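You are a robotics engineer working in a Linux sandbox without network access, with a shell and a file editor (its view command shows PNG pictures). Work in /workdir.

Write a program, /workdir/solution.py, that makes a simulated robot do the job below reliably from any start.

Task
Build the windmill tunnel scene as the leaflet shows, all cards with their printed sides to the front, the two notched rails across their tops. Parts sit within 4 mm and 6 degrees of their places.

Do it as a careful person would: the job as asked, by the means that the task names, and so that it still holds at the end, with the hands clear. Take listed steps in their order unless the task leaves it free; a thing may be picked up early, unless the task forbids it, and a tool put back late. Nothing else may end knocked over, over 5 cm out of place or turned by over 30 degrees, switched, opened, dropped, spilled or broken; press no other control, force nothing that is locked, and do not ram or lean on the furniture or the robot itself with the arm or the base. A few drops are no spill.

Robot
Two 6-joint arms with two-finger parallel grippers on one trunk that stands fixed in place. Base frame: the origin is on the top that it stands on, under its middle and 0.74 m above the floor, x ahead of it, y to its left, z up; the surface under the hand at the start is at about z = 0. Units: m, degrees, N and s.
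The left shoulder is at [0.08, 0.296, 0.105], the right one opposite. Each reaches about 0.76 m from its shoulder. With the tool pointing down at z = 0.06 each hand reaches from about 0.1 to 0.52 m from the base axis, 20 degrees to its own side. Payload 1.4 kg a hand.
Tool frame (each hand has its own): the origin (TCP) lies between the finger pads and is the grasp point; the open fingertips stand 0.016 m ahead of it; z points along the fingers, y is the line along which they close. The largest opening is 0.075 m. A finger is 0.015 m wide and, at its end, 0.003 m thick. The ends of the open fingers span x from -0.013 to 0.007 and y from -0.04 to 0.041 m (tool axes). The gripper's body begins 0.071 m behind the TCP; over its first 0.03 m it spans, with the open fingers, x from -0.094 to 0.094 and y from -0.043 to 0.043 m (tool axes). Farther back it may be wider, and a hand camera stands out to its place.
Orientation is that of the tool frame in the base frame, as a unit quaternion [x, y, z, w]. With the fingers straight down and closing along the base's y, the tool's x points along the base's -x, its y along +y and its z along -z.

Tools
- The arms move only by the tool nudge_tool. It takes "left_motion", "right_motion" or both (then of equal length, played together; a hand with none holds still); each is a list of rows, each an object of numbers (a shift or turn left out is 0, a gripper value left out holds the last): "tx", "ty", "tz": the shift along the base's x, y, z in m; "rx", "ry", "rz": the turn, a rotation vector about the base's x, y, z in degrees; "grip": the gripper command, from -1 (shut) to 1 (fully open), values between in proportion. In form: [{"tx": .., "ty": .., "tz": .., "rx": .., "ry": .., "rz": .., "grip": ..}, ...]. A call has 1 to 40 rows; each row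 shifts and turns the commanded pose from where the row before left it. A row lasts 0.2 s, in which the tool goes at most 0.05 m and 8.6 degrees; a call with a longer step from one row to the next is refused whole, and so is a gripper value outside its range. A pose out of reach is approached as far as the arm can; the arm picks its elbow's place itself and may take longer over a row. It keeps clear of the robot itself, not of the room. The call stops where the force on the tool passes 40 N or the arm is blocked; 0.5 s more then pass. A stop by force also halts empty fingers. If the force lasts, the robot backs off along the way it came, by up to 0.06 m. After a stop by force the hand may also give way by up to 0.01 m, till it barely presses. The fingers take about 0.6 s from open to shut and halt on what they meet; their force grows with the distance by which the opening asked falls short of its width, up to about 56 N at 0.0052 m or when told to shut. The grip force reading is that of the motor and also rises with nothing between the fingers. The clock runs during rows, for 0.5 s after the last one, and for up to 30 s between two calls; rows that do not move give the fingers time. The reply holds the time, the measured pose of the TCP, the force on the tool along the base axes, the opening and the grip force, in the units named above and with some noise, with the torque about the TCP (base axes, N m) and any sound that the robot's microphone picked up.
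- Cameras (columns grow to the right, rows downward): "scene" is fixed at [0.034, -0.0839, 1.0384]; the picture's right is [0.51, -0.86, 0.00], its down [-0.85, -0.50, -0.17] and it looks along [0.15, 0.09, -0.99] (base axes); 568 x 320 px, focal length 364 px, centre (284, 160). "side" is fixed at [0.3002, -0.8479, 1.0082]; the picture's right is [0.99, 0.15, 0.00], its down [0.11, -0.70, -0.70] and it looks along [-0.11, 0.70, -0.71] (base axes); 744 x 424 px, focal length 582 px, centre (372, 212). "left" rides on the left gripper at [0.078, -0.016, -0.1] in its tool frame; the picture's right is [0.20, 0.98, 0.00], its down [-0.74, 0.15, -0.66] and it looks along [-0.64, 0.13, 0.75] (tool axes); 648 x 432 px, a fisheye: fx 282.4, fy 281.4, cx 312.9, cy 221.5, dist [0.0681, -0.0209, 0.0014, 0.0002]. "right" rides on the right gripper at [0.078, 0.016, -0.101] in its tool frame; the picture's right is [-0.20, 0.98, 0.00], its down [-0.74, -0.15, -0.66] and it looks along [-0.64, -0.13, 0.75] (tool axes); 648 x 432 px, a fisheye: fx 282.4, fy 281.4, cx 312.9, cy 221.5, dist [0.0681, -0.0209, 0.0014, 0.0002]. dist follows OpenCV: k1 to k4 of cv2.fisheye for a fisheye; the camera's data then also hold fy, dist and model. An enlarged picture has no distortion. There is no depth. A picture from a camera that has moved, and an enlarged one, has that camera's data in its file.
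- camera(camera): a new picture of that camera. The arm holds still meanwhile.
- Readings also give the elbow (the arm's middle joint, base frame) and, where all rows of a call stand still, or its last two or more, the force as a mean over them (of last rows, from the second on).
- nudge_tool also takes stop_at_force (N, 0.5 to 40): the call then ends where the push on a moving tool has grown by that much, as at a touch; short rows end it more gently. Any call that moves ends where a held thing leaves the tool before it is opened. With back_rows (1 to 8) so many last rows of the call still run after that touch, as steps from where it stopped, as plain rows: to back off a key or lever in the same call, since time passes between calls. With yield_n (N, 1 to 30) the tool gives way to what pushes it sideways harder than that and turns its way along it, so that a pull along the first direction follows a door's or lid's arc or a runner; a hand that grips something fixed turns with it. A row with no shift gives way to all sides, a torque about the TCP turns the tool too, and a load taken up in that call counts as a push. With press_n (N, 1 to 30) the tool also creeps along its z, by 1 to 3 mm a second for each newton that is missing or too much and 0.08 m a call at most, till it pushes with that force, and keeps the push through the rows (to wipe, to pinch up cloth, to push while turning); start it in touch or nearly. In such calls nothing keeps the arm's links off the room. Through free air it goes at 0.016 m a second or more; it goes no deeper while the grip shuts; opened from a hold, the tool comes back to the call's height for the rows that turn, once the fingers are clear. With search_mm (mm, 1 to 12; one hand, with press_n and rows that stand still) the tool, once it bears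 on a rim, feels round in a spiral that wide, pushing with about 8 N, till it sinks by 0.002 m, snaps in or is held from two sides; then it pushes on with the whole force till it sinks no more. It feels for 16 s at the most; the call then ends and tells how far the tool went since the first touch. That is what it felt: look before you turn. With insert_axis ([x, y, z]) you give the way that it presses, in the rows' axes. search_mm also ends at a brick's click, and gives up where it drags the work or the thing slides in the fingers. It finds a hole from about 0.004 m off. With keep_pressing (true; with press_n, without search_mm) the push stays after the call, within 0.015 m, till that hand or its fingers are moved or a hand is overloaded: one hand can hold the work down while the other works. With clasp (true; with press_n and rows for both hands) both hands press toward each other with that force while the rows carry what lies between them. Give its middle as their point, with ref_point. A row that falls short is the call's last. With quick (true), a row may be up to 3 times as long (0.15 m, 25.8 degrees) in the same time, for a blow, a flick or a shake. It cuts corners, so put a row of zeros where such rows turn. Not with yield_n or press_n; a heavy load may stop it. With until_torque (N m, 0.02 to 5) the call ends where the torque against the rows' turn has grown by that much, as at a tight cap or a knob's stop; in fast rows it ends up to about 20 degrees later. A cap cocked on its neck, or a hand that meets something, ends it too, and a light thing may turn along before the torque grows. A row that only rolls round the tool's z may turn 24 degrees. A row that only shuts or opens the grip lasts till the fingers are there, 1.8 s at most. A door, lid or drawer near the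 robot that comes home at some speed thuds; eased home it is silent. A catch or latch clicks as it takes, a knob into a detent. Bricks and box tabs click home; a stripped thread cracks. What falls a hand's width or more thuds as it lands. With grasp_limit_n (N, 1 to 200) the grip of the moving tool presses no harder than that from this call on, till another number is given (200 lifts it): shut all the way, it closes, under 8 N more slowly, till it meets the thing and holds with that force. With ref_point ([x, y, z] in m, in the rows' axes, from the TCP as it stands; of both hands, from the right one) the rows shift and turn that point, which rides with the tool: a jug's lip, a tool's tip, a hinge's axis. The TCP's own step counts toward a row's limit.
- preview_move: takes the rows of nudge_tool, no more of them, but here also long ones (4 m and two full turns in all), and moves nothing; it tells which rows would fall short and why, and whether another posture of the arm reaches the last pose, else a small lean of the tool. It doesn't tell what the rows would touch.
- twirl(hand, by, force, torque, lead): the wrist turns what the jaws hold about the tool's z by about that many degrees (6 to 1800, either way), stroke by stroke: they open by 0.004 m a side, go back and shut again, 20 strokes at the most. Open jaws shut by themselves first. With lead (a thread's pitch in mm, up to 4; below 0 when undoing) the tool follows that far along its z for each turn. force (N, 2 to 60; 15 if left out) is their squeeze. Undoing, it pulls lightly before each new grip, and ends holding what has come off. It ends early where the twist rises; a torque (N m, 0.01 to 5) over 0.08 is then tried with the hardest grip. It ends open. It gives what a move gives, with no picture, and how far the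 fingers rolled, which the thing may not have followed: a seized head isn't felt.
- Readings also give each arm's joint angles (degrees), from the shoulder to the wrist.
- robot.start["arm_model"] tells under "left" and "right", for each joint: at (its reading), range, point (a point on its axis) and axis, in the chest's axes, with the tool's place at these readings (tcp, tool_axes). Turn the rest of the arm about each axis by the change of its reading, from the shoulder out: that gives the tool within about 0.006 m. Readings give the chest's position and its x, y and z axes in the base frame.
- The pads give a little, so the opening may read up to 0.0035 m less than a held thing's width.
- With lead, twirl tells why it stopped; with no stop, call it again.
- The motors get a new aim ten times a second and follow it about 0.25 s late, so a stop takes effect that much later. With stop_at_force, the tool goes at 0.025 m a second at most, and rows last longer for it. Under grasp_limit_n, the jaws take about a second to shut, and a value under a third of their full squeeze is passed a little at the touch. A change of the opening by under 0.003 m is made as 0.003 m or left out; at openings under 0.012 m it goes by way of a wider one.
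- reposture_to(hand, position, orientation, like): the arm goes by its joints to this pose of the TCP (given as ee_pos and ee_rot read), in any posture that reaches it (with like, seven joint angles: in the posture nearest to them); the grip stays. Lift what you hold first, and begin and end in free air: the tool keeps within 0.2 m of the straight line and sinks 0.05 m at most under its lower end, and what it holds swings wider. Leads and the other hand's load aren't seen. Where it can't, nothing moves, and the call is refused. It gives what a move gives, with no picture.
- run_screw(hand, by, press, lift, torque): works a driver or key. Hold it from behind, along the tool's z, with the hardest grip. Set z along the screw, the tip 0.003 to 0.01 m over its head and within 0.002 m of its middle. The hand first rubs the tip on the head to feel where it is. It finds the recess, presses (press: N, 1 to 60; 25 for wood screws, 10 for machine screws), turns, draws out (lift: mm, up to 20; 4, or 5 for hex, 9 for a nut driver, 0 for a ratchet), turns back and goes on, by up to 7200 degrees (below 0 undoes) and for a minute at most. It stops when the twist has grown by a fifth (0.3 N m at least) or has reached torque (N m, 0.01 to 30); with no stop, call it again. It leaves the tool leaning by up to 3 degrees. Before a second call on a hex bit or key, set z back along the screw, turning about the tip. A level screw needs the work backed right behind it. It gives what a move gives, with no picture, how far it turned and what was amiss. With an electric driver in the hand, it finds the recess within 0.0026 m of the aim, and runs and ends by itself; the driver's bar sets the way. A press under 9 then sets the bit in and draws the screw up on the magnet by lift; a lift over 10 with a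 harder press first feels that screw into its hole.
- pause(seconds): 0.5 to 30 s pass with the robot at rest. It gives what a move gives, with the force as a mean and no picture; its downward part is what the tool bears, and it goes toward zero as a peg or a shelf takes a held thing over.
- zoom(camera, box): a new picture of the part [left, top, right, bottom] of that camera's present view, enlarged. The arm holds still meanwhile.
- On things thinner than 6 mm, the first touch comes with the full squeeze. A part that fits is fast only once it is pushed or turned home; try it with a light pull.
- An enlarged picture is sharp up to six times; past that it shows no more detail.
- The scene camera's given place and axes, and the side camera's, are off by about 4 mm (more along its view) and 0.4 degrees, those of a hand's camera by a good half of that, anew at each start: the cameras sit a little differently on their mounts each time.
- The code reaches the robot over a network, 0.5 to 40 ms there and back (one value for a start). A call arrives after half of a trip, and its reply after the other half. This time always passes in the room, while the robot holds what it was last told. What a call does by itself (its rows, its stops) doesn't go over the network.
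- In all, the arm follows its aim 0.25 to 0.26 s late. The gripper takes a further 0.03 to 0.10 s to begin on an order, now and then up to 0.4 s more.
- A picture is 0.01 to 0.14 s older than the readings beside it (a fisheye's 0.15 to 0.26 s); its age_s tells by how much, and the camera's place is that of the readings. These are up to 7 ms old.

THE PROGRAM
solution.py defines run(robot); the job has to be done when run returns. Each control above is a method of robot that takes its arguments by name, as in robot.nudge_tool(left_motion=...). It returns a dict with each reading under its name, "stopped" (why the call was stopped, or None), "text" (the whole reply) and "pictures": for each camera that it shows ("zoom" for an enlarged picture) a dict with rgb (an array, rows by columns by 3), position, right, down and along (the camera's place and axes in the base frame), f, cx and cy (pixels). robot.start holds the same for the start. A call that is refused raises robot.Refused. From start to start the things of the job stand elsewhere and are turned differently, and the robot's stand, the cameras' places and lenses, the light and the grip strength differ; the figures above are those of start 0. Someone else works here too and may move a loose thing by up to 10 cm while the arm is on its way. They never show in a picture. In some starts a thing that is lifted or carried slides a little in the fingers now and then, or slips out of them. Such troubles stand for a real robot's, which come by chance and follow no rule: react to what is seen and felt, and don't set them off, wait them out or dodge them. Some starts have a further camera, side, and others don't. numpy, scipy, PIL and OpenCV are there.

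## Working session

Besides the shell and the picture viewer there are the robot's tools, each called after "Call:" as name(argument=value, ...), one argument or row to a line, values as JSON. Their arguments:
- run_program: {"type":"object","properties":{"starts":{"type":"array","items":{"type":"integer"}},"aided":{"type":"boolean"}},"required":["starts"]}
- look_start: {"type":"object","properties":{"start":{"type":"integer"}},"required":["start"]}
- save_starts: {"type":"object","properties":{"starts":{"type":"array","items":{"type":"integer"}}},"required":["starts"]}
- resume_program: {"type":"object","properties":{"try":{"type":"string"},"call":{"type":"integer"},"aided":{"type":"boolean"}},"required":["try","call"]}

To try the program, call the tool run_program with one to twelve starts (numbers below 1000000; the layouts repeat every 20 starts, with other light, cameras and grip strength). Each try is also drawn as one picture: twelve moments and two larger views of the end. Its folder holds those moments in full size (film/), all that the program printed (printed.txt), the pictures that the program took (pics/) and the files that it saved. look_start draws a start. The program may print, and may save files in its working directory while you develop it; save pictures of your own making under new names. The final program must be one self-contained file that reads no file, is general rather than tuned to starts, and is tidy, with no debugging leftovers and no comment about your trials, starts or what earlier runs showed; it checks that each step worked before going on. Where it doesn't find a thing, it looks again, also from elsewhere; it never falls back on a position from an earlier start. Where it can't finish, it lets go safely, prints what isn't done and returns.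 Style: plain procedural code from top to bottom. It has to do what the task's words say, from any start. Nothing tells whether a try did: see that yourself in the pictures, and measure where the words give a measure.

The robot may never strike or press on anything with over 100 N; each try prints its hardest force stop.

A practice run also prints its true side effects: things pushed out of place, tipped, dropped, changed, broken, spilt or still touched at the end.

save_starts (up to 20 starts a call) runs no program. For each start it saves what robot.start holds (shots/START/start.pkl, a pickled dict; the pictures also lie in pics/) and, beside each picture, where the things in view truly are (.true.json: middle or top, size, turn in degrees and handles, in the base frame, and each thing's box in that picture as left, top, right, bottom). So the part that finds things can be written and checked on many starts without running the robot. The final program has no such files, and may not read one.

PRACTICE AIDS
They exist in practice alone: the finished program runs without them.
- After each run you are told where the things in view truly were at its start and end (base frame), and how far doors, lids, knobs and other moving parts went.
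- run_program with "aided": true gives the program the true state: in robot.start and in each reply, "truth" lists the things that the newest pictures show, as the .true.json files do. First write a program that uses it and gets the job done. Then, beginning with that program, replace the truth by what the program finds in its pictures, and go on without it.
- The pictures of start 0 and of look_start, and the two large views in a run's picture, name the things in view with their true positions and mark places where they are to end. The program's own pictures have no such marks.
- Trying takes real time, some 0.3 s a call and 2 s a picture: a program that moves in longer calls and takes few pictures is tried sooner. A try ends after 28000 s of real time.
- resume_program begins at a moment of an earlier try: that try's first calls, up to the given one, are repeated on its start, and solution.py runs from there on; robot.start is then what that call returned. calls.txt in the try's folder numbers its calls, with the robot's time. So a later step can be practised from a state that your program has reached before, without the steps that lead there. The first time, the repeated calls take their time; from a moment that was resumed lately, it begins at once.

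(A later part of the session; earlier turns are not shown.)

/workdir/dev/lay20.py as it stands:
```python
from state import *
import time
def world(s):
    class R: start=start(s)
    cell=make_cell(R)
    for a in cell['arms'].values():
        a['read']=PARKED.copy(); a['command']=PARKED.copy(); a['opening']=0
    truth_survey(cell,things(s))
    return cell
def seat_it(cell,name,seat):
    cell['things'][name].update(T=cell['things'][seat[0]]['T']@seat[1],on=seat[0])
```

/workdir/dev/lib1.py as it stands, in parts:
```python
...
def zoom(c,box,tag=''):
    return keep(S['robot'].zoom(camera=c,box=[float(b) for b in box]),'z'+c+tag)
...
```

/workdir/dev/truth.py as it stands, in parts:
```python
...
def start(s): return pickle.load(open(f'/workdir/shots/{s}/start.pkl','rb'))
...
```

View /workdir/dev/m.png

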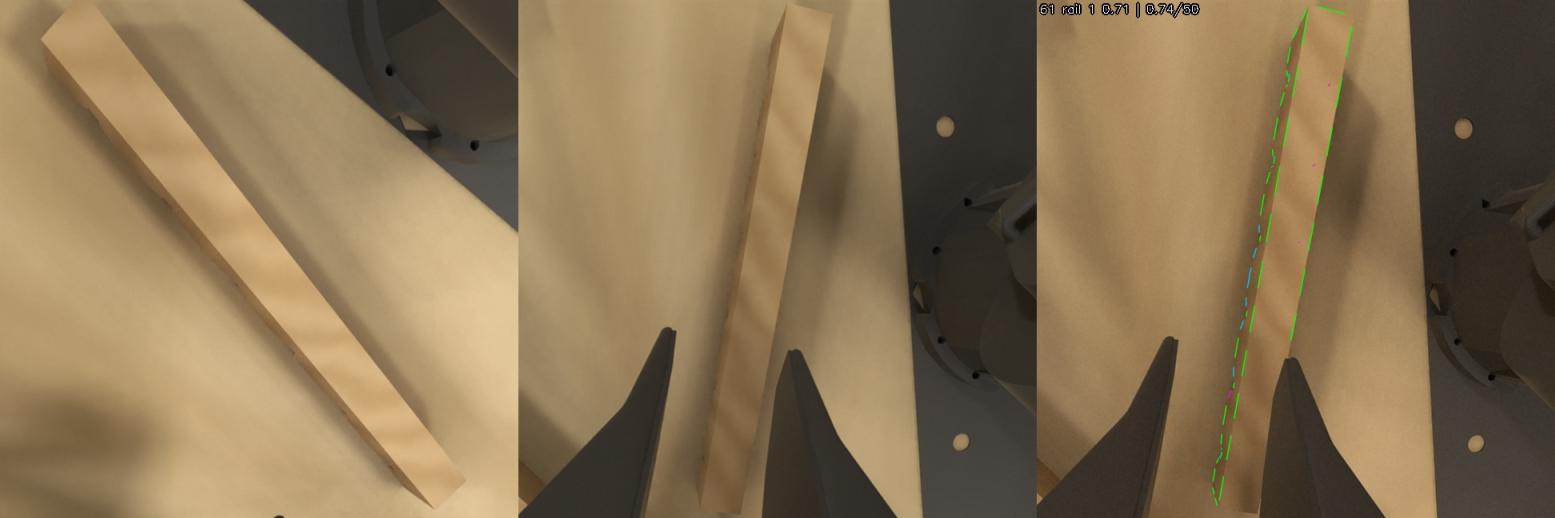

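```bash
cd /workdir/dev && cat > t61.py <<'E'
import glob,re,numpy as np
n=0;tot={}
for d in sorted(glob.glob('/workdir/runs/0[12]*/notes.txt')):
    cur=None;k=0
    for l in open(d):
        if '==' in l: cur=l.split('==')[1].strip();
        if '] took' in l: k+=1;n+=1;first=True;kind=l.split()[2];tot[kind]=tot.get(kind,0)+1
        if '  watched' in l:
            v=np.array(eval(l.split('watched')[1]))
            if abs(v).max()>2.5: print(d[14:27],k,cur[:95],'watched',v.tolist())
        if '  slid' in l or 'slipped' in l or 'left the tool' in l: print(d[14:27],k,cur[:95],l.strip()[:60])
print(n,tot)
E
python3 t61.py
```

```text
015_start3/no 2 blue left merit -1.9 0.0 base [44.  0.] [ 0.  -0.1 -1. ] [ 0.  0. 98.] watched [[-4.1, -2.4, 3.1], [-5.6, -2.4, 2.2]]
015_start3/no 2 blue left merit -1.9 0.0 base [44.  0.] [ 0.  -0.1 -1. ] [ 0.  0. 98.] [24]   slid 0.59 -> 0.87
015_start3/no 8 rail 1 left merit -2.7 0.0 base [-11. -45.] [-0.3  0.  -1. ] [ 0.   0.  15.8] watched [[4.3, 2.3, 0.1], [4.3, 1.2, -1.4]]
015_start3/no 8 rail 1 left merit -2.7 0.0 base [-11. -45.] [-0.3  0.  -1. ] [ 0.   0.  15.8] [66]   slid 0.45 -> 0.69
015_start3/no 10 title left merit -2.5 0.0 base [-95.   0.] [ 0.  -0.3 -0.9] [ 0. -9. 27.] [79]   slid 0.56 -> 0.76
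015_start3/no 10 title left merit -2.5 0.0 base [-95.   0.] [ 0.  -0.3 -0.9] [ 0. -9. 27.] watched [[-0.2, -1.7, -4.7], [-0.4, -1.7, -3.2]]
016_start21/n 4 green right merit -2.8 0.0 base [0. 0.] [ 0.   0.4 -0.9] [ 0.  0. 98.] watched [[-0.5, 0.5, -2.9], [-0.8, 0.5, -2.7]]
016_start21/n 6 pink right merit -2.8 0.0 base [-44.   0.] [ 0.   0.3 -1. ] [  0. -15.  98.] watched [[-0.5, 0.3, 2.1], [-0.8, 0.3, 3.1]]
016_start21/n 9 rail 2 left merit -1.3 0.0 base [-11. -45.] [ 0.2  0.  -1. ] [ 0.   0.  15.2] watched [[1.5, -0.1, -2.5], [1.5, -0.1, -3.8]]
016_start22/n 2 blue left merit -2.0 0.0 base [44.  0.] [ 0.  -0.2 -1. ] [ 0. 15. 98.] [23]   slid 0.53 -> 0.78
016_start22/n 6 pink right merit -2.9 0.0 base [-44.   0.] [ 0.   0.3 -0.9] [  0. -15.  98.] watched [[0.1, 0.9, 1.5], [-0.3, 0.9, 2.7]]
017_start27/n 2 blue left merit -1.4 0.0 base [44.  0.] [ 0.   0.1 -1. ] [ 0.  0. 98.] watched [[-0.3, 1.5, -3.1], [0.1, 1.5, -2.5]]
017_start27/n 9 pink left merit -4.8 -3.2 rack 1 [-36.   0.] [ 0.  -0.3 -1. ] [ 0. 15. 98.] watched [[-1.5, 3.6, -5.6], [-1.2, 3.5, -1.7]]
017_start27/n 12 rail 1 left merit -1.4 0.0 base [-11. -45.] [-0.2  0.  -1. ] [ 0.   0.  15.2] [98]   slid 0.28 -> 0.54
017_start27/n 12 rail 1 left merit -1.4 0.0 base [-11. -45.] [-0.2  0.  -1. ] [ 0.   0.  15.2] watched [[21.4, 0.0, 0.1], [21.4, -0.1, -1.9]]
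017_start27/n 13 rail 2 left merit -1.3 0.0 base [-11.  45.] [-0.3  0.  -1. ] [ 0.   0.  15.8] [106]   slid 0.32 -> 0.59
017_start28/n 4 green left merit -3.4 0.0 base [0. 0.] [ 0.  -0.5 -0.9] [ 0.  0. 98.] watched [[-0.3, 4.5, -8.0], [0.7, 4.5, -6.2]]
017_start28/n 6 pink left merit -2.9 0.0 base [-44.   0.] [ 0.  -0.4 -0.9] [ 0.  0. 98.] watched [[-0.1, -0.2, 2.6], [-0.2, -0.2, 1.5]]
017_start28/n 9 rail 2 left merit -1.3 0.0 base [-11. -45.] [-0.3  0.  -1. ] [ 0.   0.  15.8] [72]   slid 0.38 -> 0.59
017_start28/n 9 rail 2 left merit -1.3 0.0 base [-11. -45.] [-0.3  0.  -1. ] [ 0.   0.  15.8] watched [[-0.2, -0.1, -2.7], [-0.2, -0.2, 0.5]]
017_start29/n 2 blue left merit -2.7 0.0 base [44.  0.] [ 0.  -0.2 -1. ] [ 0.  0. 98.] watched [[-1.1, 0.1, -2.6], [-0.7, 0.1, -2.7]]
017_start29/n 8 rail 1 right merit -2.5 0.0 base [-11. -45.] [ 0.6  0.  -0.8] [ 0.  0. 18.] [79]   slid 0.36 -> 0.56
017_start29/n 8 rail 1 right merit -2.5 0.0 base [-11. -45.] [ 0.6  0.  -0.8] [ 0.  0. 18.] watched [[3.2, 0.3, -1.0], [3.1, 0.6, 2.8]]
017_start30/n 2 blue left merit -2.7 0.0 base [44.  0.] [ 0.  -0.3 -1. ] [ 0.  0. 98.] watched [[-0.4, -0.6, -4.3], [-0.2, -0.6, -4.3]]
017_start31/n 4 green right merit -2.8 0.0 base [0. 0.] [ 0.   0.3 -1. ] [  0. -15.  98.] watched [[0.5, 1.7, 1.9], [0.4, 1.7, 2.6]]
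017_start31/n 6 pink right merit -2.2 0.0 base [-44.   0.] [ 0.   0.3 -1. ] [ 0.  0. 98.] watched [[-0.2, 3.9, -2.4], [-1.0, 3.9, -0.7]]
018_start31/n 3 red right merit -3.2 0.0 base [22.  0.] [ 0.   0.3 -1. ] [ 0.  0. 98.] watched [[0.1, 3.4, -1.3], [-0.3, 3.4, 0.4]]
018_start32/n 8 rail 1 right merit -3.7 0.0 base [-11. -45.] [ 0.6  0.  -0.8] [-22.    0.   18.5] watched [[-2.2, 0.2, 1.0], [-2.2, 0.5, 3.0]]
018_start33/n 4 green right merit -3.9 0.0 base [0. 0.] [ 0.   0.4 -0.9] [  0. -15.  98.] watched [[0.6, 11.0, -0.2], [0.2, 11.0, 0.2]]
018_start33/n 4 green right merit -3.9 0.0 base [0. 0.] [ 0.   0.4 -0.9] [  0. -15.  98.] watched [[0.6, -10.8, 0.7], [0.4, -10.8, 0.6]]
018_start33/n 8 rail 1 left merit -3.1 0.0 base [-11. -45.] [-0.4  0.  -0.9] [22.  0. 17.] watched [[2.7, 0.7, -14.4], [1.6, 0.2, 2.6]]
020_start47/n 6 green left merit -4.1 0.0 base [0. 0.] [ 0.  0. -1.] [ 0. 30. 98.] watched [[-0.5, 1.8, -4.1], [-0.5, 1.8, -3.0]]
020_start47/n 7 yellow left merit -2.2 0.0 base [-22.   0.] [ 0.   0.2 -1. ] [ 0.  0. 98.] watched [[-0.8, 3.3, -5.2], [-0.2, 3.3, -3.9]]
020_start53/n 6 pink right merit -3.3 0.0 base [-44.   0.] [ 0.   0.3 -0.9] [ 0.  0. 98.] watched [[1.6, 1.2, 4.4], [2.0, 1.2, 5.6]]
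021_start42/n 3 red right merit -3.8 0.0 base [22.  0.] [ 0.   0.3 -0.9] [  0. -15.  98.] watched [[0.8, 3.9, -2.1], [0.7, 3.9, 0.5]]
021_start42/n 9 rail 2 left merit -2.3 0.0 base [-11. -45.] [-0.2  0.  -1. ] [-22.    0.   16.7] watched [[-0.1, 0.0, -2.8], [-0.1, 0.2, -1.7]]
021_start43/n 10 title left merit -2.4 0.0 base [-95.   0.] [ 0.  -0.3 -0.9] [ 0. -9. 27.] watched [[-0.2, 11.2, 11.8], [-0.4, 11.2, 12.0]]
021_start43/n 10 title left merit -2.4 0.0 base [-95.   0.] [ 0.  -0.3 -0.9] [ 0. -9. 27.] watched [[0.6, -11.1, -2.6], [1.2, -11.1, -3.7]]
021_start45/n 8 rail 1 left merit -1.4 0.0 base [-11. -45.] [ 0.3  0.  -1. ] [ 0.   0.  17.3] watched [[-1.3, 0.6, 6.9], [-1.3, 0.9, 9.0]]
022_start48/n 9 rail 2 left merit -1.3 0.0 base [-11. -45.] [-0.3  0.  -1. ] [ 0.   0.  17.3] watched [[-0.1, -0.1, -3.9], [-0.1, 0.2, -1.3]]
022_start53/n 6 pink right merit -3.0 0.0 base [-44.   0.] [ 0.   0.3 -0.9] [ 0.  0. 98.] watched [[1.4, 0.8, 3.7], [1.3, 0.8, 4.1]]
022_start53/n 6 pink right merit -3.0 0.0 base [-44.   0.] [ 0.   0.3 -0.9] [ 0.  0. 98.] watched [[1.1, 1.8, 1.8], [0.5, 1.8, 2.7]]
022_start57/n 5 green left merit -3.0 0.0 base [0. 0.] [ 0.   0.3 -0.9] [  0. -15.  98.] watched [[0.2, -1.1, 3.0], [0.0, -1.1, 4.0]]
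023_start56/n 3 red right merit -3.5 0.0 base [22.  0.] [ 0.   0.4 -0.9] [ 0.  0. 98.] watched [[-0.1, 1.9, 2.2], [-0.6, 1.9, 3.6]]
023_start59/n 5 yellow left merit -1.8 0.0 base [-22.   0.] [ 0.  0. -1.] [ 0.  0. 98.] watched [[-0.4, -0.0, -3.6], [0.2, -0.0, -4.3]]
023_start60/n 3 red left merit -3.7 0.0 base [22.  0.] [ 0.  -0.3 -0.9] [ 0. 15. 98.] watched [[0.4, 7.2, -6.7], [0.5, 7.0, 0.9]]
023_start64/n 6 pink left merit -2.7 0.0 base [-44.   0.] [ 0.  -0.3 -0.9] [ 0. 15. 98.] watched [[0.0, -0.6, -2.8], [0.3, -0.6, -0.5]]
023_start64/n 8 rail 1 left merit -3.9 0.0 base [-11. -45.] [-0.5  0.  -0.9] [22.  0. 19.] [61] cut short: stopped in row 6 (left hand): the held thing
023_start64/n 8 rail 1 left merit -3.9 0.0 base [-11. -45.] [-0.5  0.  -0.9] [22.  0. 19.] [61] SETBACK the rail 1 has slipped out of the hand
024_start52/n 2 blue left merit -2.0 0.0 base [44.  0.] [ 0.  -0.2 -1. ] [ 0.  0. 98.] watched [[-0.0, -0.7, -2.6], [0.3, -0.7, -2.6]]
024_start52/n 5 yellow left merit -2.5 0.0 base [-22.   0.] [ 0.  -0.1 -1. ] [ 0.  0. 98.] watched [[-0.2, -1.3, -3.6], [0.1, -1.3, -3.2]]
024_start60/n 3 red left merit -3.0 0.0 base [22.  0.] [ 0.  -0.3 -0.9] [ 0. 15. 98.] watched [[-1.2, 8.8, -15.0], [-0.5, 8.3, -3.7]]
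024_start66/n 5 yellow left merit -1.8 0.0 base [-22.   0.] [ 0.  -0.1 -1. ] [ 0.  0. 98.] watched [[-0.2, -1.3, -3.0], [0.2, -1.3, -2.6]]
024_start67/n 4 red left merit -4.1 0.0 base [22.  0.] [ 0.  0. -1.] [ 0. 30. 98.] watched [[-1.6, 8.9, -7.7], [-0.6, 8.6, 0.6]]
024_start68/n 5 yellow left merit -2.3 0.0 base [-22.   0.] [ 0.  -0.1 -1. ] [ 0.  0. 98.] watched [[0.0, -0.1, 2.6], [0.2, -0.1, 2.1]]
026_start75/n 2 blue left merit -2.3 0.0 base [44.  0.] [ 0.  -0.2 -1. ] [ 0.  0. 98.] watched [[0.2, 0.1, -7.1], [0.5, 0.1, -6.2]]
026_start75/n 7 cream left merit -2.6 0.0 base [-66.   0.] [ 0.  -0.1 -1. ] [ 0.  0. 98.] watched [[0.0, -0.9, -2.9], [0.4, -0.9, -2.7]]
026_start87/n 9 pink left merit -5.3 -3.5 rack 1 [36.  0.] [ 0.  -0.3 -1. ] [ 0. 15. 98.] watched [[-0.6, 11.6, -8.8], [0.2, 10.9, 4.5]]
026_start89/n 2 blue left merit -2.8 0.0 base [44.  0.] [ 0.  -0.2 -1. ] [ 0. 15. 98.] watched [[-0.0, 4.9, -6.5], [0.4, 4.8, -0.3]]
026_start91/n 3 red right merit -2.7 0.0 base [22.  0.] [ 0.   0.3 -0.9] [ 0.  0. 98.] watched [[0.8, 5.0, -1.9], [0.4, 5.0, 1.2]]
748 {'light': 79, 'blue': 76, 'red': 79, 'green': 79, 'yellow': 73, 'pink': 83, 'cream': 72, 'rail': 136, 'title': 71}
```

```bash
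cd /workdir; cat > solution.py <<'E'
import numpy as np


def show(tag, r):
    rails = [(t["centre"], t["yaw"], t["tilt"]) for t in r.get("truth", []) if "notched" in t["name"]]
    print(tag, r["clock"], r["left_ee_pos"], r["left_gripper_width"], r["left_gripper_force"], r["left_contact_force"], r["stopped"], rails)


def run(robot):
    print(robot.start["text"][:900])
    show("look", robot.camera(camera="left"))
    robot.zoom(camera="left", box=[200, 200, 430, 430])
    for i in range(3):
        robot.pause(seconds=2)
        show("still", robot.camera(camera="left"))
    for i in range(8):
        r = robot.nudge_tool(left_motion=[dict(tx=0.006, tz=0.012)])
        show("up", r)
        show("  ", robot.camera(camera="left"))
        if r["stopped"]:
            break
E
```

```text
(no output)
```

Call:
resume_program(
  try="030_start124",
  call=514,
  aided=true,
)

```text
start 124: the program crashed; ended at 672 s after 1 calls; force stops 0; side effects: none; picture: runs/031_start124/film.png
truly, at the start (base frame, m): slotted base middle [0.321, 0.136, 0.012], turned -83.0 degrees; cream arch card middle [0.434, 0.36, 0.063], turned -93.0 degrees; pink tulip card middle [0.361, -0.087, 0.063], turned -86.0 degrees; yellow fence card middle [0.363, 0.364, 0.063], turned -93.0 degrees; green tree card middle [0.397, -0.084, 0.063], turned -86.0 degrees; red windmill card middle [0.325, -0.09, 0.063], turned -86.0 degrees; blue sky card middle [0.399, 0.362, 0.063], turned -93.0 degrees; white title card middle [0.288, -0.092, 0.023], turned -86.0 degrees; battery tea light middle [0.133, 0.023, 0.018], turned 49.0 degrees; notched top rail middle [0.145, 0.288, 0.012], turned -17.0 degrees; notched top rail middle [0.24, 0.323, 0.012], turned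 35.0 degrees; spacing stick middle [0.36, -0.295, 0.007], turned 0.0 degrees; spacing stick middle [0.36, -0.24, 0.007], turned 0.0 degrees; letter d block middle [0.365, -0.367, 0.012], turned -90.0 degrees; letter t block middle [0.44, -0.367, 0.012], turned -90.0 degrees; letter n block middle [0.29, -0.367, 0.012], turned -90.0 degrees
truly, at the end (base frame, m): slotted base middle [0.321, 0.136, 0.012], turned -83.0 degrees; cream arch card middle [0.256, 0.128, 0.066], turned -83.0 degrees; pink tulip card middle [0.277, 0.131, 0.066], turned -83.0 degrees; yellow fence card middle [0.299, 0.134, 0.066], turned -83.0 degrees; green tree card middle [0.321, 0.136, 0.066], turned -83.0 degrees; red windmill card middle [0.343, 0.139, 0.066], turned -83.0 degrees; blue sky card middle [0.365, 0.142, 0.066], turned -83.0 degrees; white title card middle [0.288, -0.092, 0.023], turned -85.0 degrees; battery tea light middle [0.401, 0.146, 0.033], turned -144.0 degrees; notched top rail middle [0.134, 0.293, 0.006], turned 146.0 degrees; notched top rail middle [0.24, 0.323, 0.012], turned 35.0 degrees; card rack middle [0.4, 0.362, 0.01], turned -94.0 degrees; red clamp bar middle [0.238, -0.58, 0.005], turned -90.0 degrees; letter e block middle [0.29, -0.435, 0.012], turned -90.0 degrees; letter n block middle [0.29, -0.367, 0.012], turned -90.0 degrees; type chase middle [0.375, -0.58, 0.013], turned -90.0 degrees
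clock: 671.5
left_ee_pos: [0.1473, 0.3157, 0.0517]
left_ee_rot: [-0.562, 0.786, -0.143, -0.213]
left_contact_force: [-0.4, 1.3, -1.4]
left_moment: [0.0, -0.06, -0.03]
left_gripper_width: 0.0
left_gripper_force: 37.7
left_joint angles: [-45.1, -4.5, 0.0, 138.9, 73.2, 78.2, 23.1]
left_elbow: [0.059, 0.299, 0.3679]
right_ee_pos: [0.0862, -0.5806, 0.2875]
right_ee_rot: [0.634, 0.692, -0.233, 0.255]
right_contact_force: [1.4, 0.7, -1.0]
right_moment: [-0.04, -0.05, -0.04]
right_gripper_width: 0.0
right_gripper_force: 40.5
right_joint angles: [-84.6, -15.5, 0.0, 85.6, 69.5, 90.2, 0.3]
right_elbow: [0.055, -0.25, 0.359]
left joints allow a turn about the tool's z of: [20.0, -60.0]
chest position: [0.0, -0.0001, 0.105]
chest axes: [[1.0, 0.0, 0.0], [0.0, 1.0, 0.0], [0.0, 0.0, 1.0]]
stopped in row 1 (left hand): the held thing left the tool; the commanded pose is now the measured one
Traceback (most recent call last):
  File "solution.py", line 11, in run
    show("look", robot.camera(camera="left"))
    ~~~~^^^^^^^^^^^^^^^^^^^^^^^^^^^^^^^^^^^^^
  File "solution.py", line 6, in show
    print(tag, r["clock"], r["left_ee_pos"], r["left_gripper_width"], r["left_gripper_force"], r["left_contact_force"], r["stopped"], rails)
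               ~^^^^^^^^^
KeyError: 'clock'
```

```bash
cd /workdir && cat > solution.py <<'E'
import numpy as np


def show(tag, r):
    rails = [(t["centre"], t["yaw"], t["tilt"], t["foot_top_z"]) for t in r.get("truth", []) if "notched" in t["name"] and t["centre"][0] < 0.22]
    print(tag, *[r.get(k) for k in ("left_ee_pos", "left_gripper_width", "left_gripper_force", "left_contact_force", "stopped")], rails)


def run(robot):
    show("start", robot.start)
    show("look", robot.camera(camera="left"))
    robot.zoom(camera="left", box=[200, 200, 430, 430])
    for i in range(2):
        show("pause", robot.pause(seconds=2))
        show("still", robot.camera(camera="left"))
    for i in range(10):
        r = robot.nudge_tool(left_motion=[dict(tz=0.004 if i < 6 else 0.015)])
        show("up", r)
        show("  ", robot.zoom(camera="left", box=[200, 200, 430, 430]))
        if r["stopped"]:
            break
E
```

```text
(no output)
```

Call:
resume_program(
  try="030_start124",
  call=509,
  aided=true,
)

```text
start 124: the program ran to its end; ended at 678 s after 20 calls; force stops 0; side effects: none; picture: runs/032_start124/film.png
truly, at the start (base frame, m): slotted base middle [0.321, 0.136, 0.012], turned -83.0 degrees; cream arch card middle [0.434, 0.36, 0.063], turned -93.0 degrees; pink tulip card middle [0.361, -0.087, 0.063], turned -86.0 degrees; yellow fence card middle [0.363, 0.364, 0.063], turned -93.0 degrees; green tree card middle [0.397, -0.084, 0.063], turned -86.0 degrees; red windmill card middle [0.325, -0.09, 0.063], turned -86.0 degrees; blue sky card middle [0.399, 0.362, 0.063], turned -93.0 degrees; white title card middle [0.288, -0.092, 0.023], turned -86.0 degrees; battery tea light middle [0.133, 0.023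, 0.018], turned 49.0 degrees; notched top rail middle [0.145, 0.288, 0.012], turned -17.0 degrees; notched top rail middle [0.24, 0.323, 0.012], turned 35.0 degrees; spacing stick middle [0.36, -0.295, 0.007], turned 0.0 degrees; spacing stick middle [0.36, -0.24, 0.007], turned 0.0 degrees; letter d block middle [0.365, -0.367, 0.012], turned -90.0 degrees; letter t block middle [0.44, -0.367, 0.012], turned -90.0 degrees; letter n block middle [0.29, -0.367, 0.012], turned -90.0 degrees
truly, at the end (base frame, m): slotted base middle [0.321, 0.136, 0.012], turned -83.0 degrees; cream arch card middle [0.256, 0.128, 0.066], turned -83.0 degrees; pink tulip card middle [0.277, 0.131, 0.066], turned -83.0 degrees; yellow fence card middle [0.299, 0.134, 0.066], turned -83.0 degrees; green tree card middle [0.321, 0.136, 0.066], turned -83.0 degrees; red windmill card middle [0.343, 0.139, 0.066], turned -83.0 degrees; blue sky card middle [0.365, 0.142, 0.066], turned -83.0 degrees; white title card middle [0.288, -0.092, 0.023], turned -85.0 degrees; battery tea light middle [0.401, 0.146, 0.033], turned -144.0 degrees; notched top rail middle [0.144, 0.288, 0.012], turned -18.0 degrees; notched top rail middle [0.24, 0.323, 0.012], turned 35.0 degrees; card rack middle [0.4, 0.362, 0.01], turned -94.0 degrees; red clamp bar middle [0.238, -0.58, 0.005], turned -90.0 degrees; letter e block middle [0.29, -0.435, 0.012], turned -90.0 degrees; letter n block middle [0.29, -0.367, 0.012], turned -90.0 degrees; type chase middle [0.375, -0.58, 0.013], turned -90.0 degrees
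start [0.1469, 0.3162, 0.0328] 0.0115 54.8 [-0.6, 0.7, 1.1] None [([0.145, 0.288, 0.012], -17.0, 0, [0.0, 0.024])]
look None None None None None [([0.145, 0.288, 0.012], -17.0, 0, [0.0, 0.024])]
pause [0.1469, 0.3162, 0.0328] 0.0115 54.6 [-0.5, 0.7, 0.6] None [([0.145, 0.288, 0.012], -17.0, 0, [0.0, 0.024])]
still None None None None None [([0.145, 0.288, 0.012], -17.0, 0, [0.0, 0.024])]
pause [0.1469, 0.3161, 0.0327] 0.0115 54.9 [-0.8, 0.5, 0.3] None [([0.144, 0.288, 0.012], -17.0, 0, [0.0, 0.024])]
still None None None None None [([0.144, 0.288, 0.012], -17.0, 0, [0.0, 0.024])]
up [0.1462, 0.3153, 0.0341] 0.0115 55.0 [-0.1, 0.7, -1.6] None [([0.144, 0.287, 0.013], -17.0, 0, [0.001, 0.025])]
   None None None None None [([0.144, 0.287, 0.013], -17.0, 0, [0.001, 0.025])]
up [0.1455, 0.3148, 0.0368] 0.0115 55.2 [-0.7, 0.2, -2.0] None [([0.143, 0.286, 0.016], -17.0, 0, [0.004, 0.028])]
   None None None None None [([0.143, 0.286, 0.016], -17.0, 0, [0.004, 0.028])]
up [0.1454, 0.3145, 0.0412] 0.0115 54.8 [-0.2, 0.5, -1.9] None [([0.143, 0.286, 0.021], -17.0, 0, [0.008, 0.033])]
   None None None None None [([0.143, 0.286, 0.021], -17.0, 0, [0.008, 0.033])]
up [0.1457, 0.3146, 0.045] 0.0115 54.9 [-0.5, -1.2, -1.9] None [([0.143, 0.287, 0.024], -17.0, 0, [0.012, 0.037])]
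   None None None None None [([0.143, 0.287, 0.024], -17.0, 0, [0.012, 0.037])]
up [0.1457, 0.3148, 0.0489] 0.0115 55.1 [-1.0, -0.2, -2.6] None [([0.143, 0.287, 0.028], -17.0, 0, [0.016, 0.04])]
   None None None None None [([0.143, 0.287, 0.028], -17.0, 0, [0.016, 0.04])]
up [0.1459, 0.3149, 0.0532] 0.0019 0.0 [-0.4, -0.8, -1.6] None [([0.144, 0.289, 0.013], -18.0, 1, [0.0, 0.026])]
   None None None None None [([0.144, 0.288, 0.014], -18.0, 2, [0.0, 0.029])]
up [0.1458, 0.3146, 0.0552] 0.0 38.5 [0.2, 0.4, -1.7] stopped in row 1 (left hand): the held thing left the tool; the commanded pose is now the measured one [([0.144, 0.288, 0.012], -18.0, 0, [0.0, 0.024])]
   None None None None None [([0.144, 0.288, 0.012], -18.0, 0, [0.0, 0.024])]
```

```bash
cd /workdir && cat > solution.py <<'E'
import numpy as np


def show(tag, r):
    rails = [(t["centre"], t["yaw"], t["tilt"], t["foot_top_z"]) for t in r.get("truth", []) if "notched" in t["name"] and t["centre"][0] < 0.22]
    print(tag, *[r.get(k) for k in ("left_ee_pos", "left_gripper_width", "left_gripper_force", "left_contact_force", "stopped")], rails)


def run(robot):
    show("start", robot.start)
    show("down", robot.nudge_tool(left_motion=[dict(tz=-0.003), dict(tz=-0.003), {}]))
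    show("shut", robot.nudge_tool(left_motion=[dict(grip=-1), {}, {}]))
    for i in range(13):
        r = robot.nudge_tool(left_motion=[dict(tz=0.005 if i < 8 else 0.015, tx=0.0005 if i < 8 else 0.006)])
        show("up", dict(r, truth=robot.zoom(camera="left", box=[200, 200, 430, 430])["truth"]))
        if r["stopped"]:
            break
E
```

```text
(no output)
```

Call:
resume_program(
  try="030_start124",
  call=508,
  aided=true,
)

```text
start 124: the program ran to its end; ended at 673 s after 14 calls; force stops 0; side effects: none; picture: runs/033_start124/film.png
truly, at the start (base frame, m): slotted base middle [0.321, 0.136, 0.012], turned -83.0 degrees; cream arch card middle [0.434, 0.36, 0.063], turned -93.0 degrees; pink tulip card middle [0.361, -0.087, 0.063], turned -86.0 degrees; yellow fence card middle [0.363, 0.364, 0.063], turned -93.0 degrees; green tree card middle [0.397, -0.084, 0.063], turned -86.0 degrees; red windmill card middle [0.325, -0.09, 0.063], turned -86.0 degrees; blue sky card middle [0.399, 0.362, 0.063], turned -93.0 degrees; white title card middle [0.288, -0.092, 0.023], turned -86.0 degrees; battery tea light middle [0.133, 0.023, 0.018], turned 49.0 degrees; notched top rail middle [0.145, 0.288, 0.012], turned -17.0 degrees; notched top rail middle [0.24, 0.323, 0.012], turned 35.0 degrees; spacing stick middle [0.36, -0.295, 0.007], turned 0.0 degrees; spacing stick middle [0.36, -0.24, 0.007], turned 0.0 degrees; letter d block middle [0.365, -0.367, 0.012], turned -90.0 degrees; letter t block middle [0.44, -0.367, 0.012], turned -90.0 degrees; letter n block middle [0.29, -0.367, 0.012], turned -90.0 degrees
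truly, at the end (base frame, m): slotted base middle [0.321, 0.136, 0.012], turned -83.0 degrees; cream arch card middle [0.256, 0.128, 0.066], turned -83.0 degrees; pink tulip card middle [0.277, 0.131, 0.066], turned -83.0 degrees; yellow fence card middle [0.299, 0.134, 0.066], turned -83.0 degrees; green tree card middle [0.321, 0.136, 0.066], turned -83.0 degrees; red windmill card middle [0.343, 0.139, 0.066], turned -83.0 degrees; blue sky card middle [0.365, 0.142, 0.066], turned -83.0 degrees; white title card middle [0.288, -0.092, 0.023], turned -85.0 degrees; battery tea light middle [0.401, 0.146, 0.033], turned -144.0 degrees; notched top rail middle [0.133, 0.293, 0.006], turned 165.0 degrees; notched top rail middle [0.24, 0.323, 0.012], turned 35.0 degrees; card rack middle [0.4, 0.362, 0.01], turned -94.0 degrees; red clamp bar middle [0.238, -0.58, 0.005], turned -90.0 degrees; letter e block middle [0.29, -0.435, 0.012], turned -90.0 degrees; letter n block middle [0.29, -0.367, 0.012], turned -90.0 degrees; type chase middle [0.375, -0.58, 0.013], turned -90.0 degrees
start [0.1469, 0.3167, 0.0329] 0.0244 0.0 [0.1, 0.6, 1.5] None [([0.145, 0.288, 0.012], -17.0, 0, [0.0, 0.024])]
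down [0.1468, 0.3165, 0.0276] 0.0244 0.1 [0.3, 0.3, 1.2] None [([0.145, 0.288, 0.012], -17.0, 0, [0.0, 0.024])]
shut [0.1469, 0.3161, 0.0272] 0.0115 54.9 [-0.3, 0.6, 1.6] None [([0.145, 0.288, 0.012], -17.0, 0, [0.0, 0.024])]
up [0.1461, 0.3149, 0.0288] 0.0115 54.8 [1.1, -0.1, -2.0] None [([0.144, 0.287, 0.014], -17.0, 1, [0.001, 0.026])]
up [0.1471, 0.3158, 0.0331] 0.0115 54.6 [-1.3, 0.7, -0.8] None [([0.144, 0.288, 0.018], -17.0, 0, [0.006, 0.031])]
up [0.1474, 0.3153, 0.0379] 0.0115 54.7 [-0.4, 1.6, -1.8] None [([0.145, 0.287, 0.023], -17.0, 0, [0.01, 0.035])]
up [0.1475, 0.3151, 0.0429] 0.0115 54.6 [-0.2, -0.4, -2.4] None [([0.145, 0.287, 0.028], -17.0, 0, [0.015, 0.04])]
up [0.1476, 0.3152, 0.0481] 0.0026 0.1 [-0.6, 1.1, -1.1] None [([0.137, 0.292, 0.014], -15.0, 27, [0.0, 0.027])]
up [0.1475, 0.3152, 0.0488] 0.0 37.7 [-0.8, -0.2, -3.0] stopped in row 1 (left hand): the held thing left the tool; the commanded pose is now the measured one [([0.133, 0.293, 0.006], 165.0, 90, [0.0, 0.012])]
```

```bash
cd /workdir && cp dev/solution_029.py solution.py && cp -r src dev/src_029
sed -n 1,100p src/c_shapes.py; sed -n 116,137p src/c_shapes.py; cat src/a_geo.py | sed -n 1,200p | grep -n -A8 "^def level\|^def on_table\|^def turn\|^def between\|^\"\"\""; sed -n 332,343p src/e_move.py
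```

```text
# ---------------------------------------------------------------- the kit's shapes
# Every part has its origin in the middle of its underside, z up and x toward the back of the scene.

ORDER = ["blue", "red", "green", "yellow", "pink", "cream"]         # from the back slot forward
SLOT_X = dict(zip(ORDER + ["title"], np.array([44, 22, 0, -22, -44, -66, -95]) * MM))
BASE_TOP, BASE_FLOOR = 24 * MM, 8 * MM
RACK_TOP, RACK_FLOOR, RACK_PITCH = 19 * MM, 5 * MM, 36 * MM
CARD_W, CARD_H, CARD_T = 130 * MM, 116 * MM, 2.6 * MM
TITLE_W, TITLE_H, TITLE_T = 70 * MM, 36 * MM, 2.3 * MM
RAIL_L, RAIL_H, RAIL_T, RAIL_Y = 136 * MM, 24 * MM, 12 * MM, 45 * MM
LIGHT_R, LIGHT_H, RECESS_X, RECESS_R = 19 * MM, 17 * MM, 82 * MM, 20.7 * MM
RECESS_FLOOR, RAIL_SEAT = 15.5 * MM, BASE_FLOOR + CARD_H - 14.5 * MM
CHAMFER, SLOT_W = 1 * MM, 2.8 * MM
CORNERS = ((-1, -1), (1, -1), (1, 1), (-1, 1))
OUTLINE, LIP = 0, 1             # kinds of edge: between two faces of a part, or round a dark opening


def box_corners(low, high):
    return np.array([[x, y, z] for x in (low[0], high[0]) for y in (low[1], high[1]) for z in (low[2], high[2])])


def prism_edges(ring, across, thickness, closed=True):
    """Edges (end, end, normal, normal, kind) of a flat part; its ring has the material on its left."""
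    ring, half, edges = np.array(ring, float), across * thickness / 2, []
    sides = list(zip(ring, np.roll(ring, -1, axis=0)))[:None if closed else -1]
    normals = [unit(np.cross(b - a, across)) for a, b in sides]
    for i, (a, b) in enumerate(sides):
        edges += [(a + s * half, b + s * half, normals[i], s * across, OUTLINE) for s in (-1, 1)]
        if (closed or i) and np.cross(normals[i - 1], normals[i]) @ across > 0.4:
            edges.append((a - half, a + half, normals[i - 1], normals[i], OUTLINE))
    return edges


def block_edges(length, width, bottom, top):
    ring = [(i * length / 2, j * width / 2, (bottom + top) / 2) for i, j in CORNERS]
    return prism_edges(ring, Z, top - bottom)


def lip_edges(ring):
    """Edges round an opening in a level top; the second normal points into the opening."""
    ring = np.array(ring, float)
    return [(a, b, Z, unit(np.cross(Z, b - a)), LIP) for a, b in zip(ring, np.roll(ring, -1, axis=0))]


def slot_edges(x, length, width, top):
    return lip_edges([(x + i * width / 2, j * length / 2, top - CHAMFER) for i, j in CORNERS])


def circle(radius, z, x=0.0, n=20):
    a = np.arange(n) * 2 * np.pi / n
    return np.stack([x + radius * np.cos(a), radius * np.sin(a), z + 0 * a], axis=1)


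def make_shape(edges, low, high, colour, probes=(), piece=14 * MM):
    """Cuts the edges into short pieces. Probes are points that show the part's colour."""
    rows = []
    for a, b, n1, n2, kind in edges:
        n = max(1, round(np.linalg.norm(b - a) / piece))
        rows += [np.r_[a + (b - a) * (i + 0.5) / n, (b - a) / n / 2, n1, n2, kind] for i in range(n)]
    return dict(pieces=np.array(rows), low=np.array(low, float), high=np.array(high, float), colour=colour,
                probes=np.array(probes if colour else (), float).reshape(-1, 3))


def base_shape():
    edges, probes = block_edges(0.218, 0.152, 2 * MM, BASE_TOP), []
    for name, x in SLOT_X.items():
        edges += slot_edges(x, (TITLE_W if name == "title" else CARD_W) + 1 * MM, SLOT_W, BASE_TOP)
    edges += lip_edges(circle(RECESS_R, BASE_TOP - CHAMFER, RECESS_X, 12))
    probes = [(x, y, BASE_TOP) for x in np.arange(-99, 100, 22) * MM for y in np.linspace(-70, 70, 5) * MM]
    shape = make_shape(edges, (-0.109, -0.076, 0), (0.109, 0.076, BASE_TOP), "brown", probes, 20 * MM)
    return {**shape, "floor": BASE_FLOOR, "card slots": [SLOT_X[name] for name in ORDER], "title slots": []}


def rack_shape(slots):
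    """The rack with four slots has a short one in front, for the title card."""
    length, x = slots * RACK_PITCH - 8 * MM, (np.arange(slots) - (slots - 1) / 2) * RACK_PITCH
    edges = block_edges(length, 0.148, 0, RACK_TOP)
    for at in x:
        edges += slot_edges(at, (CARD_W if at in x[-3:] else TITLE_W) + 2.4 * MM, SLOT_W, RACK_TOP)
    shape = make_shape(edges, (-length / 2, -0.074, 0), (length / 2, 0.074, RACK_TOP), None, piece=18 * MM)
    return {**shape, "floor": RACK_FLOOR, "card slots": x[-3:], "title slots": x}


def card_shape(colour):
    w, h = CARD_W / 2, CARD_H
    notch = np.array([(8.5, 0), (6.5, 2), (6.5, 5), (-6.5, 5), (-6.5, 2), (-8.5, 0)]) * MM
    ring = [(-w, 0), (w, 0), (w, h)] + [(c + y, h - d) for c in (RAIL_Y, -RAIL_Y) for y, d in notch] + [(-w, h)]
    probes = [(0, y * MM, h) for y in (-62, -56, *range(-34, 35, 5), 56, 62)]
    return make_shape(prism_edges([(0, y, z) for y, z in ring], X, CARD_T), (-CARD_T / 2, -w, 0), (CARD_T / 2, w, h),
                      colour, probes)


def title_shape():
    w, h = TITLE_W / 2, TITLE_H
    edges = prism_edges([(0, -w, 0), (0, w, 0), (0, w, h), (0, -w, h)], X, TITLE_T)
    return make_shape(edges, (-TITLE_T / 2, -w, 0), (TITLE_T / 2, w, h), "white",
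                      [(0, y * MM, h - 2 * MM) for y in range(-30, 31, 6)], 8 * MM)


def thing(name, kind, shape, T=shift(z=-1), on=None, rest=None):
    """A part, with the base or rack that it stands in, its seat's pose there, and how far off its pose may be."""
    return dict(name=name, kind=kind, shape=shape, T=T, on=on, rest=rest, doubt=5 * MM, missed=0, failures=[],
                home=False)


def make_kit():
    """The base and the full racks, kept under the table till they are found. The cards get their names later."""
    parts = [thing("base", "base", base_shape())]
    for rack in (thing("rack 2", "rack", rack_shape(4)), thing("rack 1", "rack", rack_shape(3))):
        parts.append(rack)
        for x in rack["shape"]["title slots"]:
            name, kind, shape = (("card %d" % len(parts), "card", card_shape(None)) if x in rack["shape"]["card slots"]
                                 else ("title", "title", title_shape()))
            parts.append(thing(name, kind, shape, on=rack["name"], rest=shift(x, 0, RACK_FLOOR)))
    return {part["name"]: part for part in parts}


def loose_parts():
    parts = [thing("light", "light", light_shape())] + [thing("rail %d" % n, "rail", rail_shape()) for n in (1, 2)]
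    return {part["name"]: part for part in parts}

1:"""Builds the windmill tunnel scene: tea light, six scene cards, two rails, title card.
2-
3-The scene camera finds the parts roughly. A hand camera then fits the parts' known shapes to its
4-picture, which steers every grasp and every insertion and shows afterwards whether it worked.
5-Lengths are in metres and angles in radians; a pose is a 4 x 4 matrix.
6:"""
7-from contextlib import suppress
8-
9-import cv2
10-import numpy as np
11-from scipy.optimize import least_squares, linear_sum_assignment
12-from scipy.spatial import ConvexHull
13-from scipy.spatial.transform import Rotation
14-
--
28:def turn(axis, angle, about=(0, 0, 0)):
29-    """Turn about a unit axis through a point; an array of angles gives an array of poses."""
30-    a = np.asarray(angle, float)[..., None, None]
31-    K = np.array([[0, -axis[2], axis[1]], [axis[2], 0, -axis[0]], [-axis[1], axis[0], 0]])
32-    T = np.zeros(a.shape[:-2] + (4, 4))
33-    T[..., :3, :3] = np.eye(3) + np.sin(a) * K + (1 - np.cos(a)) * (K @ K)
34-    T[..., :3, 3] = about - T[..., :3, :3] @ np.asarray(about, float)
35-    T[..., 3, 3] = 1
36-    return T
--
46:def on_table(x, y, yaw):
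47-    return shift(x, y) @ turn(Z, yaw)
48-
49-
50-def inv(T):
51-    return np.linalg.inv(T)
52-
53-
54-def moved(T, points):
--
66:def level(T, height=0.0):
67-    return on_table(T[0, 3], T[1, 3], yaw_of(T)) @ shift(z=height)
68-
69-
70-def screw(d):
71-    """The pose for a shift and a rotation vector, six numbers."""
72-    T = shift(*d[:3])
73-    T[:3, :3] = cv2.Rodrigues(np.asarray(d[3:], float))[0]
74-    return T
--
77:def between(A, B, s):
78-    T = shift(*(A[:3, 3] + s * (B[:3, 3] - A[:3, 3])))
79-    T[:3, :3] = A[:3, :3] @ Rotation.from_rotvec(s * rotvec(inv(A) @ B)).as_matrix()
80-    return T
81-
82-
83-def unit(v):
84-    return v / (np.linalg.norm(v, axis=-1, keepdims=True) + 1e-12)
85-

def park(cell):
    for arm in sorted(cell["arms"].values(), key=lambda arm: arm["held"] is not None):
        if abs(arm["read"] - PARKED).max() > 5 * DEG:
            travel(cell, arm, PARKED)


def make_cell(robot):
    start = robot.start
    cell = dict(robot=robot, things=make_kit(), arms={side: make_arm(start, side) for side in OTHER},
                scene=make_view(start["pictures"]["scene"]),
                room=dict(mast=(np.eye(4), np.array([-0.2, -0.05, 0]), np.array([0.05, 0.05, 0.8]))))
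```

```bash
cd /workdir && cat dev/dry.py; cat build.sh; cat dev/final.py | head -40; cat dev/aided.py | head -30
```

```text
"""Dry run of planner and paths on made-up layouts with an ideal robot and ideal sight."""
import os; os.environ["OMP_NUM_THREADS"] = os.environ["OPENBLAS_NUM_THREADS"] = "1"
from lay20 import *
import sys
LOG = []
def play_(cell, arm, path, opening=None, pace=1.0):
    q = np.clip(path[-1], arm["limits"][:, 0] + 0.2 * DEG, arm["limits"][:, 1] - 0.2 * DEG)
    arm["command"] = arm["read"] = np.array(q)
    if opening is not None: arm["opening"] = opening
    if arm["held"]: arm["held"]["T"] = tool_of(arm) @ arm["in_hand"]
    return True
CUR = [None]
def set_grip_(cell, arm, opening): arm["opening"] = opening or thickness_of(CUR[0])
def look_(cell, arm, item, holder): item["match"] = 1
def watch_(cell, w, item, holder, plays): return item["T"]
_go = g["go_watch"]
def go_(cell, w, item, *a):
    ok = _go(cell, w, item, *a)
    if not ok: LOG.append("nowatch:" + item["name"])
    return ok
_bring = g["bring"]
def bring_(cell, name):
    CUR[0] = cell["things"][name]; return _bring(cell, name)
_take = g["take"]
def take_(cell, arm, item, grasp):
    LOG.append(item["name"][0] + arm["side"][0].upper()); return _take(cell, arm, item, grasp)
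def survey_(cell): park(cell)
g.update(play=play_, set_grip=set_grip_, look_at=look_, watch=watch_, fit_held=lambda *a: None, allowed=lambda *a: True, survey=survey_, go_watch=go_,
         note=lambda *a: None, trace=lambda *a: None, bring=bring_, take=take_, STICTION=np.full(6, 1e-9), print=lambda *a: LOG.append("[%s]" % a[-1]))
def made_up(seed):
    rng = np.random.default_rng(seed)
    for _ in range(2000):
        cell = world(seed % 20); T = cell["things"]; flips = ""
        class R: Refused = KeyError
        cell["robot"] = R
        groups = [group_of(cell, t) for t in T.values() if not t["on"]]
        for gr in groups:
            k = gr[0]["kind"]; flip = rng.random() < dict(base=0.4, rack=0.0).get(k, 0)
            j = dict(base=(15, 6), rack=(15, 12), rail=(20, 25), light=(35, 90))[k]
            D = shift(*rng.uniform(-1, 1, 2) * j[0] * MM) @ turn(Z, rng.uniform(-1, 1) * j[1] * DEG + np.pi * flip, gr[0]["T"][:3, 3])
            for t in gr: t["T"] = D @ t["T"]
        pts = lambda t: moved(t["T"], lattice(t["shape"]["low"], t["shape"]["high"], 0.01))
        if all(box_distance(*box_of(a[0]), pts(b[0])).min() > 0.022 for a in groups for b in groups if a is not b) and \
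           all(np.linalg.norm((pts(a[0]) - p)[:, :2], axis=1).min() > 0.075 for a in groups for p in ([0.04, 0.296, 0], [0.04, -0.296, 0], [0, 0, 0])):
            far = max(corners_of(t)[:, 0].max() for t in T.values()); L = cell["room"]["leaflet"]
            cell["room"]["leaflet"] = (shift(max(0, far + 0.02 - L[0][0, 3])) @ L[0],) + L[1:]
            return cell
if __name__ == "__main__":
    for seed in map(int, sys.argv[1:]):
        cell = made_up(seed); LOG.clear(); t0 = time.time()
        if cell is None: print(seed, "none"); continue
        b = cell["things"]["base"]["T"]
        n = [len(lookouts(cell, a, moved(b, BASE_TOP * Z), 6)) for a in cell["arms"].values()]
        try: g["build"](cell)
        except Trouble as e: LOG.append("FAILED")
        out = [x for i, x in enumerate(LOG) if not (x[0] in "[n" and x in LOG[:i])]
        print(seed, "base %.2f %.2f %4.0f" % (b[0, 3], b[1, 3], yaw_of(b) / DEG), n if min(n) < 6 else "", " ".join(out), "%.0fs" % (time.time() - t0), flush=True)
#!/bin/bash
# usage: build.sh [extra files]   (development build with debug helpers)
cd /workdir; cat src/[a-z]_*.py dev/debug.py "$@" > solution.py; python3 -c "import ast;ast.parse(open('solution.py').read())"
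"""Builds the debug-free solution.py from src."""
import re, glob, ast, builtins
text = "".join(open(f).read() for f in sorted(glob.glob("/workdir/src/[a-z]_*.py")))
text = text.replace('return note("align refused")', "return")
text = text.replace('''for free, part in zip(freedoms, z.reshape(-1, 6))],
                pieces=pieces, piece_match=match)''', "for free, part in zip(freedoms, z.reshape(-1, 6))])")
text = "".join(l for l in text.splitlines(True) if not re.match(r"\s*(note|log|log_play|trace|debug_fit|surveyed|TRACE\.append)\(", l))
text = re.sub(r"\n{2,}(# -{20,})", r"\n\n\n\1", text)
open("/workdir/solution.py", "w").write(text)
tree = ast.parse(text)
names = [n for n in ast.walk(tree) if isinstance(n, ast.Name)]
loaded = {n.id for n in names if isinstance(n.ctx, ast.Load)}
defined = {n.id for n in names if not isinstance(n.ctx, ast.Load)} | {n.name for n in ast.walk(tree) if isinstance(n, (ast.FunctionDef, ast.ClassDef))} \
    | {n.arg for n in ast.walk(tree) if isinstance(n, ast.arg)} | {(a.asname or a.name) for n in ast.walk(tree) if isinstance(n, (ast.Import, ast.ImportFrom)) for a in n.names} \
    | {n.name for n in ast.walk(tree) if isinstance(n, ast.ExceptHandler) and n.name}
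print("undefined:", loaded - defined - set(dir(builtins)))
print("never used:", defined - loaded)
for f in tree.body:
    if isinstance(f, ast.FunctionDef):
        ns = [n for n in ast.walk(f) if isinstance(n, ast.Name)]
        un = ({n.id for n in ns if isinstance(n.ctx, ast.Store)} | {a.arg for a in ast.walk(f) if isinstance(a, ast.arg)}) - {n.id for n in ns if isinstance(n.ctx, ast.Load)} - {"_"}
        if un: print("unused in", f.name, un)
keys = {k.arg for n in ast.walk(tree) if isinstance(n, ast.Call) and (getattr(n.func, "id", "") == "dict" or getattr(n.func, "attr", "") == "update") for k in n.keywords if k.arg}
strings = {n.value for n in ast.walk(tree) if isinstance(n, ast.Constant) and isinstance(n.value, str)}
print("keys never read:", keys - strings)
L = text.splitlines()
print(len(L), "lines; longer than 120:", sum(len(l) > 120 for l in L), "longest", max(map(len, L)))

def survey(cell):
    scene_picture(cell, box_corners((0.02, -0.33, 0), (0.56, 0.44, 0.05)))
    r = cell["robot"].camera(camera="scene"); log(cell, "whole", r)
    if not cell["things"]:
        return truth_survey(cell, r["truth"])
    T = cell["things"]
    for name, t in T.items():
        if t["on"] or any(a["held"] is t for a in cell["arms"].values()): continue
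        key = dict(base="slotted", rail="notched", light="battery").get(t["kind"])
        if key:
            tr = min([u for u in r["truth"] if u["name"].startswith(key)], key=lambda u: np.linalg.norm(u["centre"] - t["T"][:3, 3]) + 9 * any(o is not t and o["kind"] == t["kind"] and np.linalg.norm(o["T"][:2, 3] - u["centre"][:2]) < 0.012 for o in T.values()))
            P = truth_pose(tr)
        elif t["kind"] == "rack":
            R = [u for u in r["truth"] if u["name"] == "card rack" and (u["size"][1] < 0.12) == (name == "rack 1")]
            if not R: continue
            P = truth_pose(R[0])
        else:
            note("FALLEN", [u for u in r["truth"] if name in u["name"]]); raise Trouble("fallen " + name)
        if np.linalg.norm(P[:2, 3] - t["T"][:2, 3]) > 0.012 or t.get("fallen"):
            note("MOVED", name, (P[:3, 3] - t["T"][:3, 3]) / MM, wrap(yaw_of(P) - yaw_of(t["T"])) / DEG, tr["tilt"] if key else "")
            move_with_riders(cell, t, P); t["doubt"] = 6 * MM

def run(robot):
    cell = make_cell(robot)
    for arm in cell["arms"].values():
        T = tool_of(arm)
        up = [leaning(arm, shift(z=s) @ T, moved(T, TIP * Z) + s * Z) for s in (0.02, 0.04, 0.06)]
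        play(cell, arm, up + [np.r_[up[-1][0], RAISED[1:]], PARKED])
    survey(cell)
```

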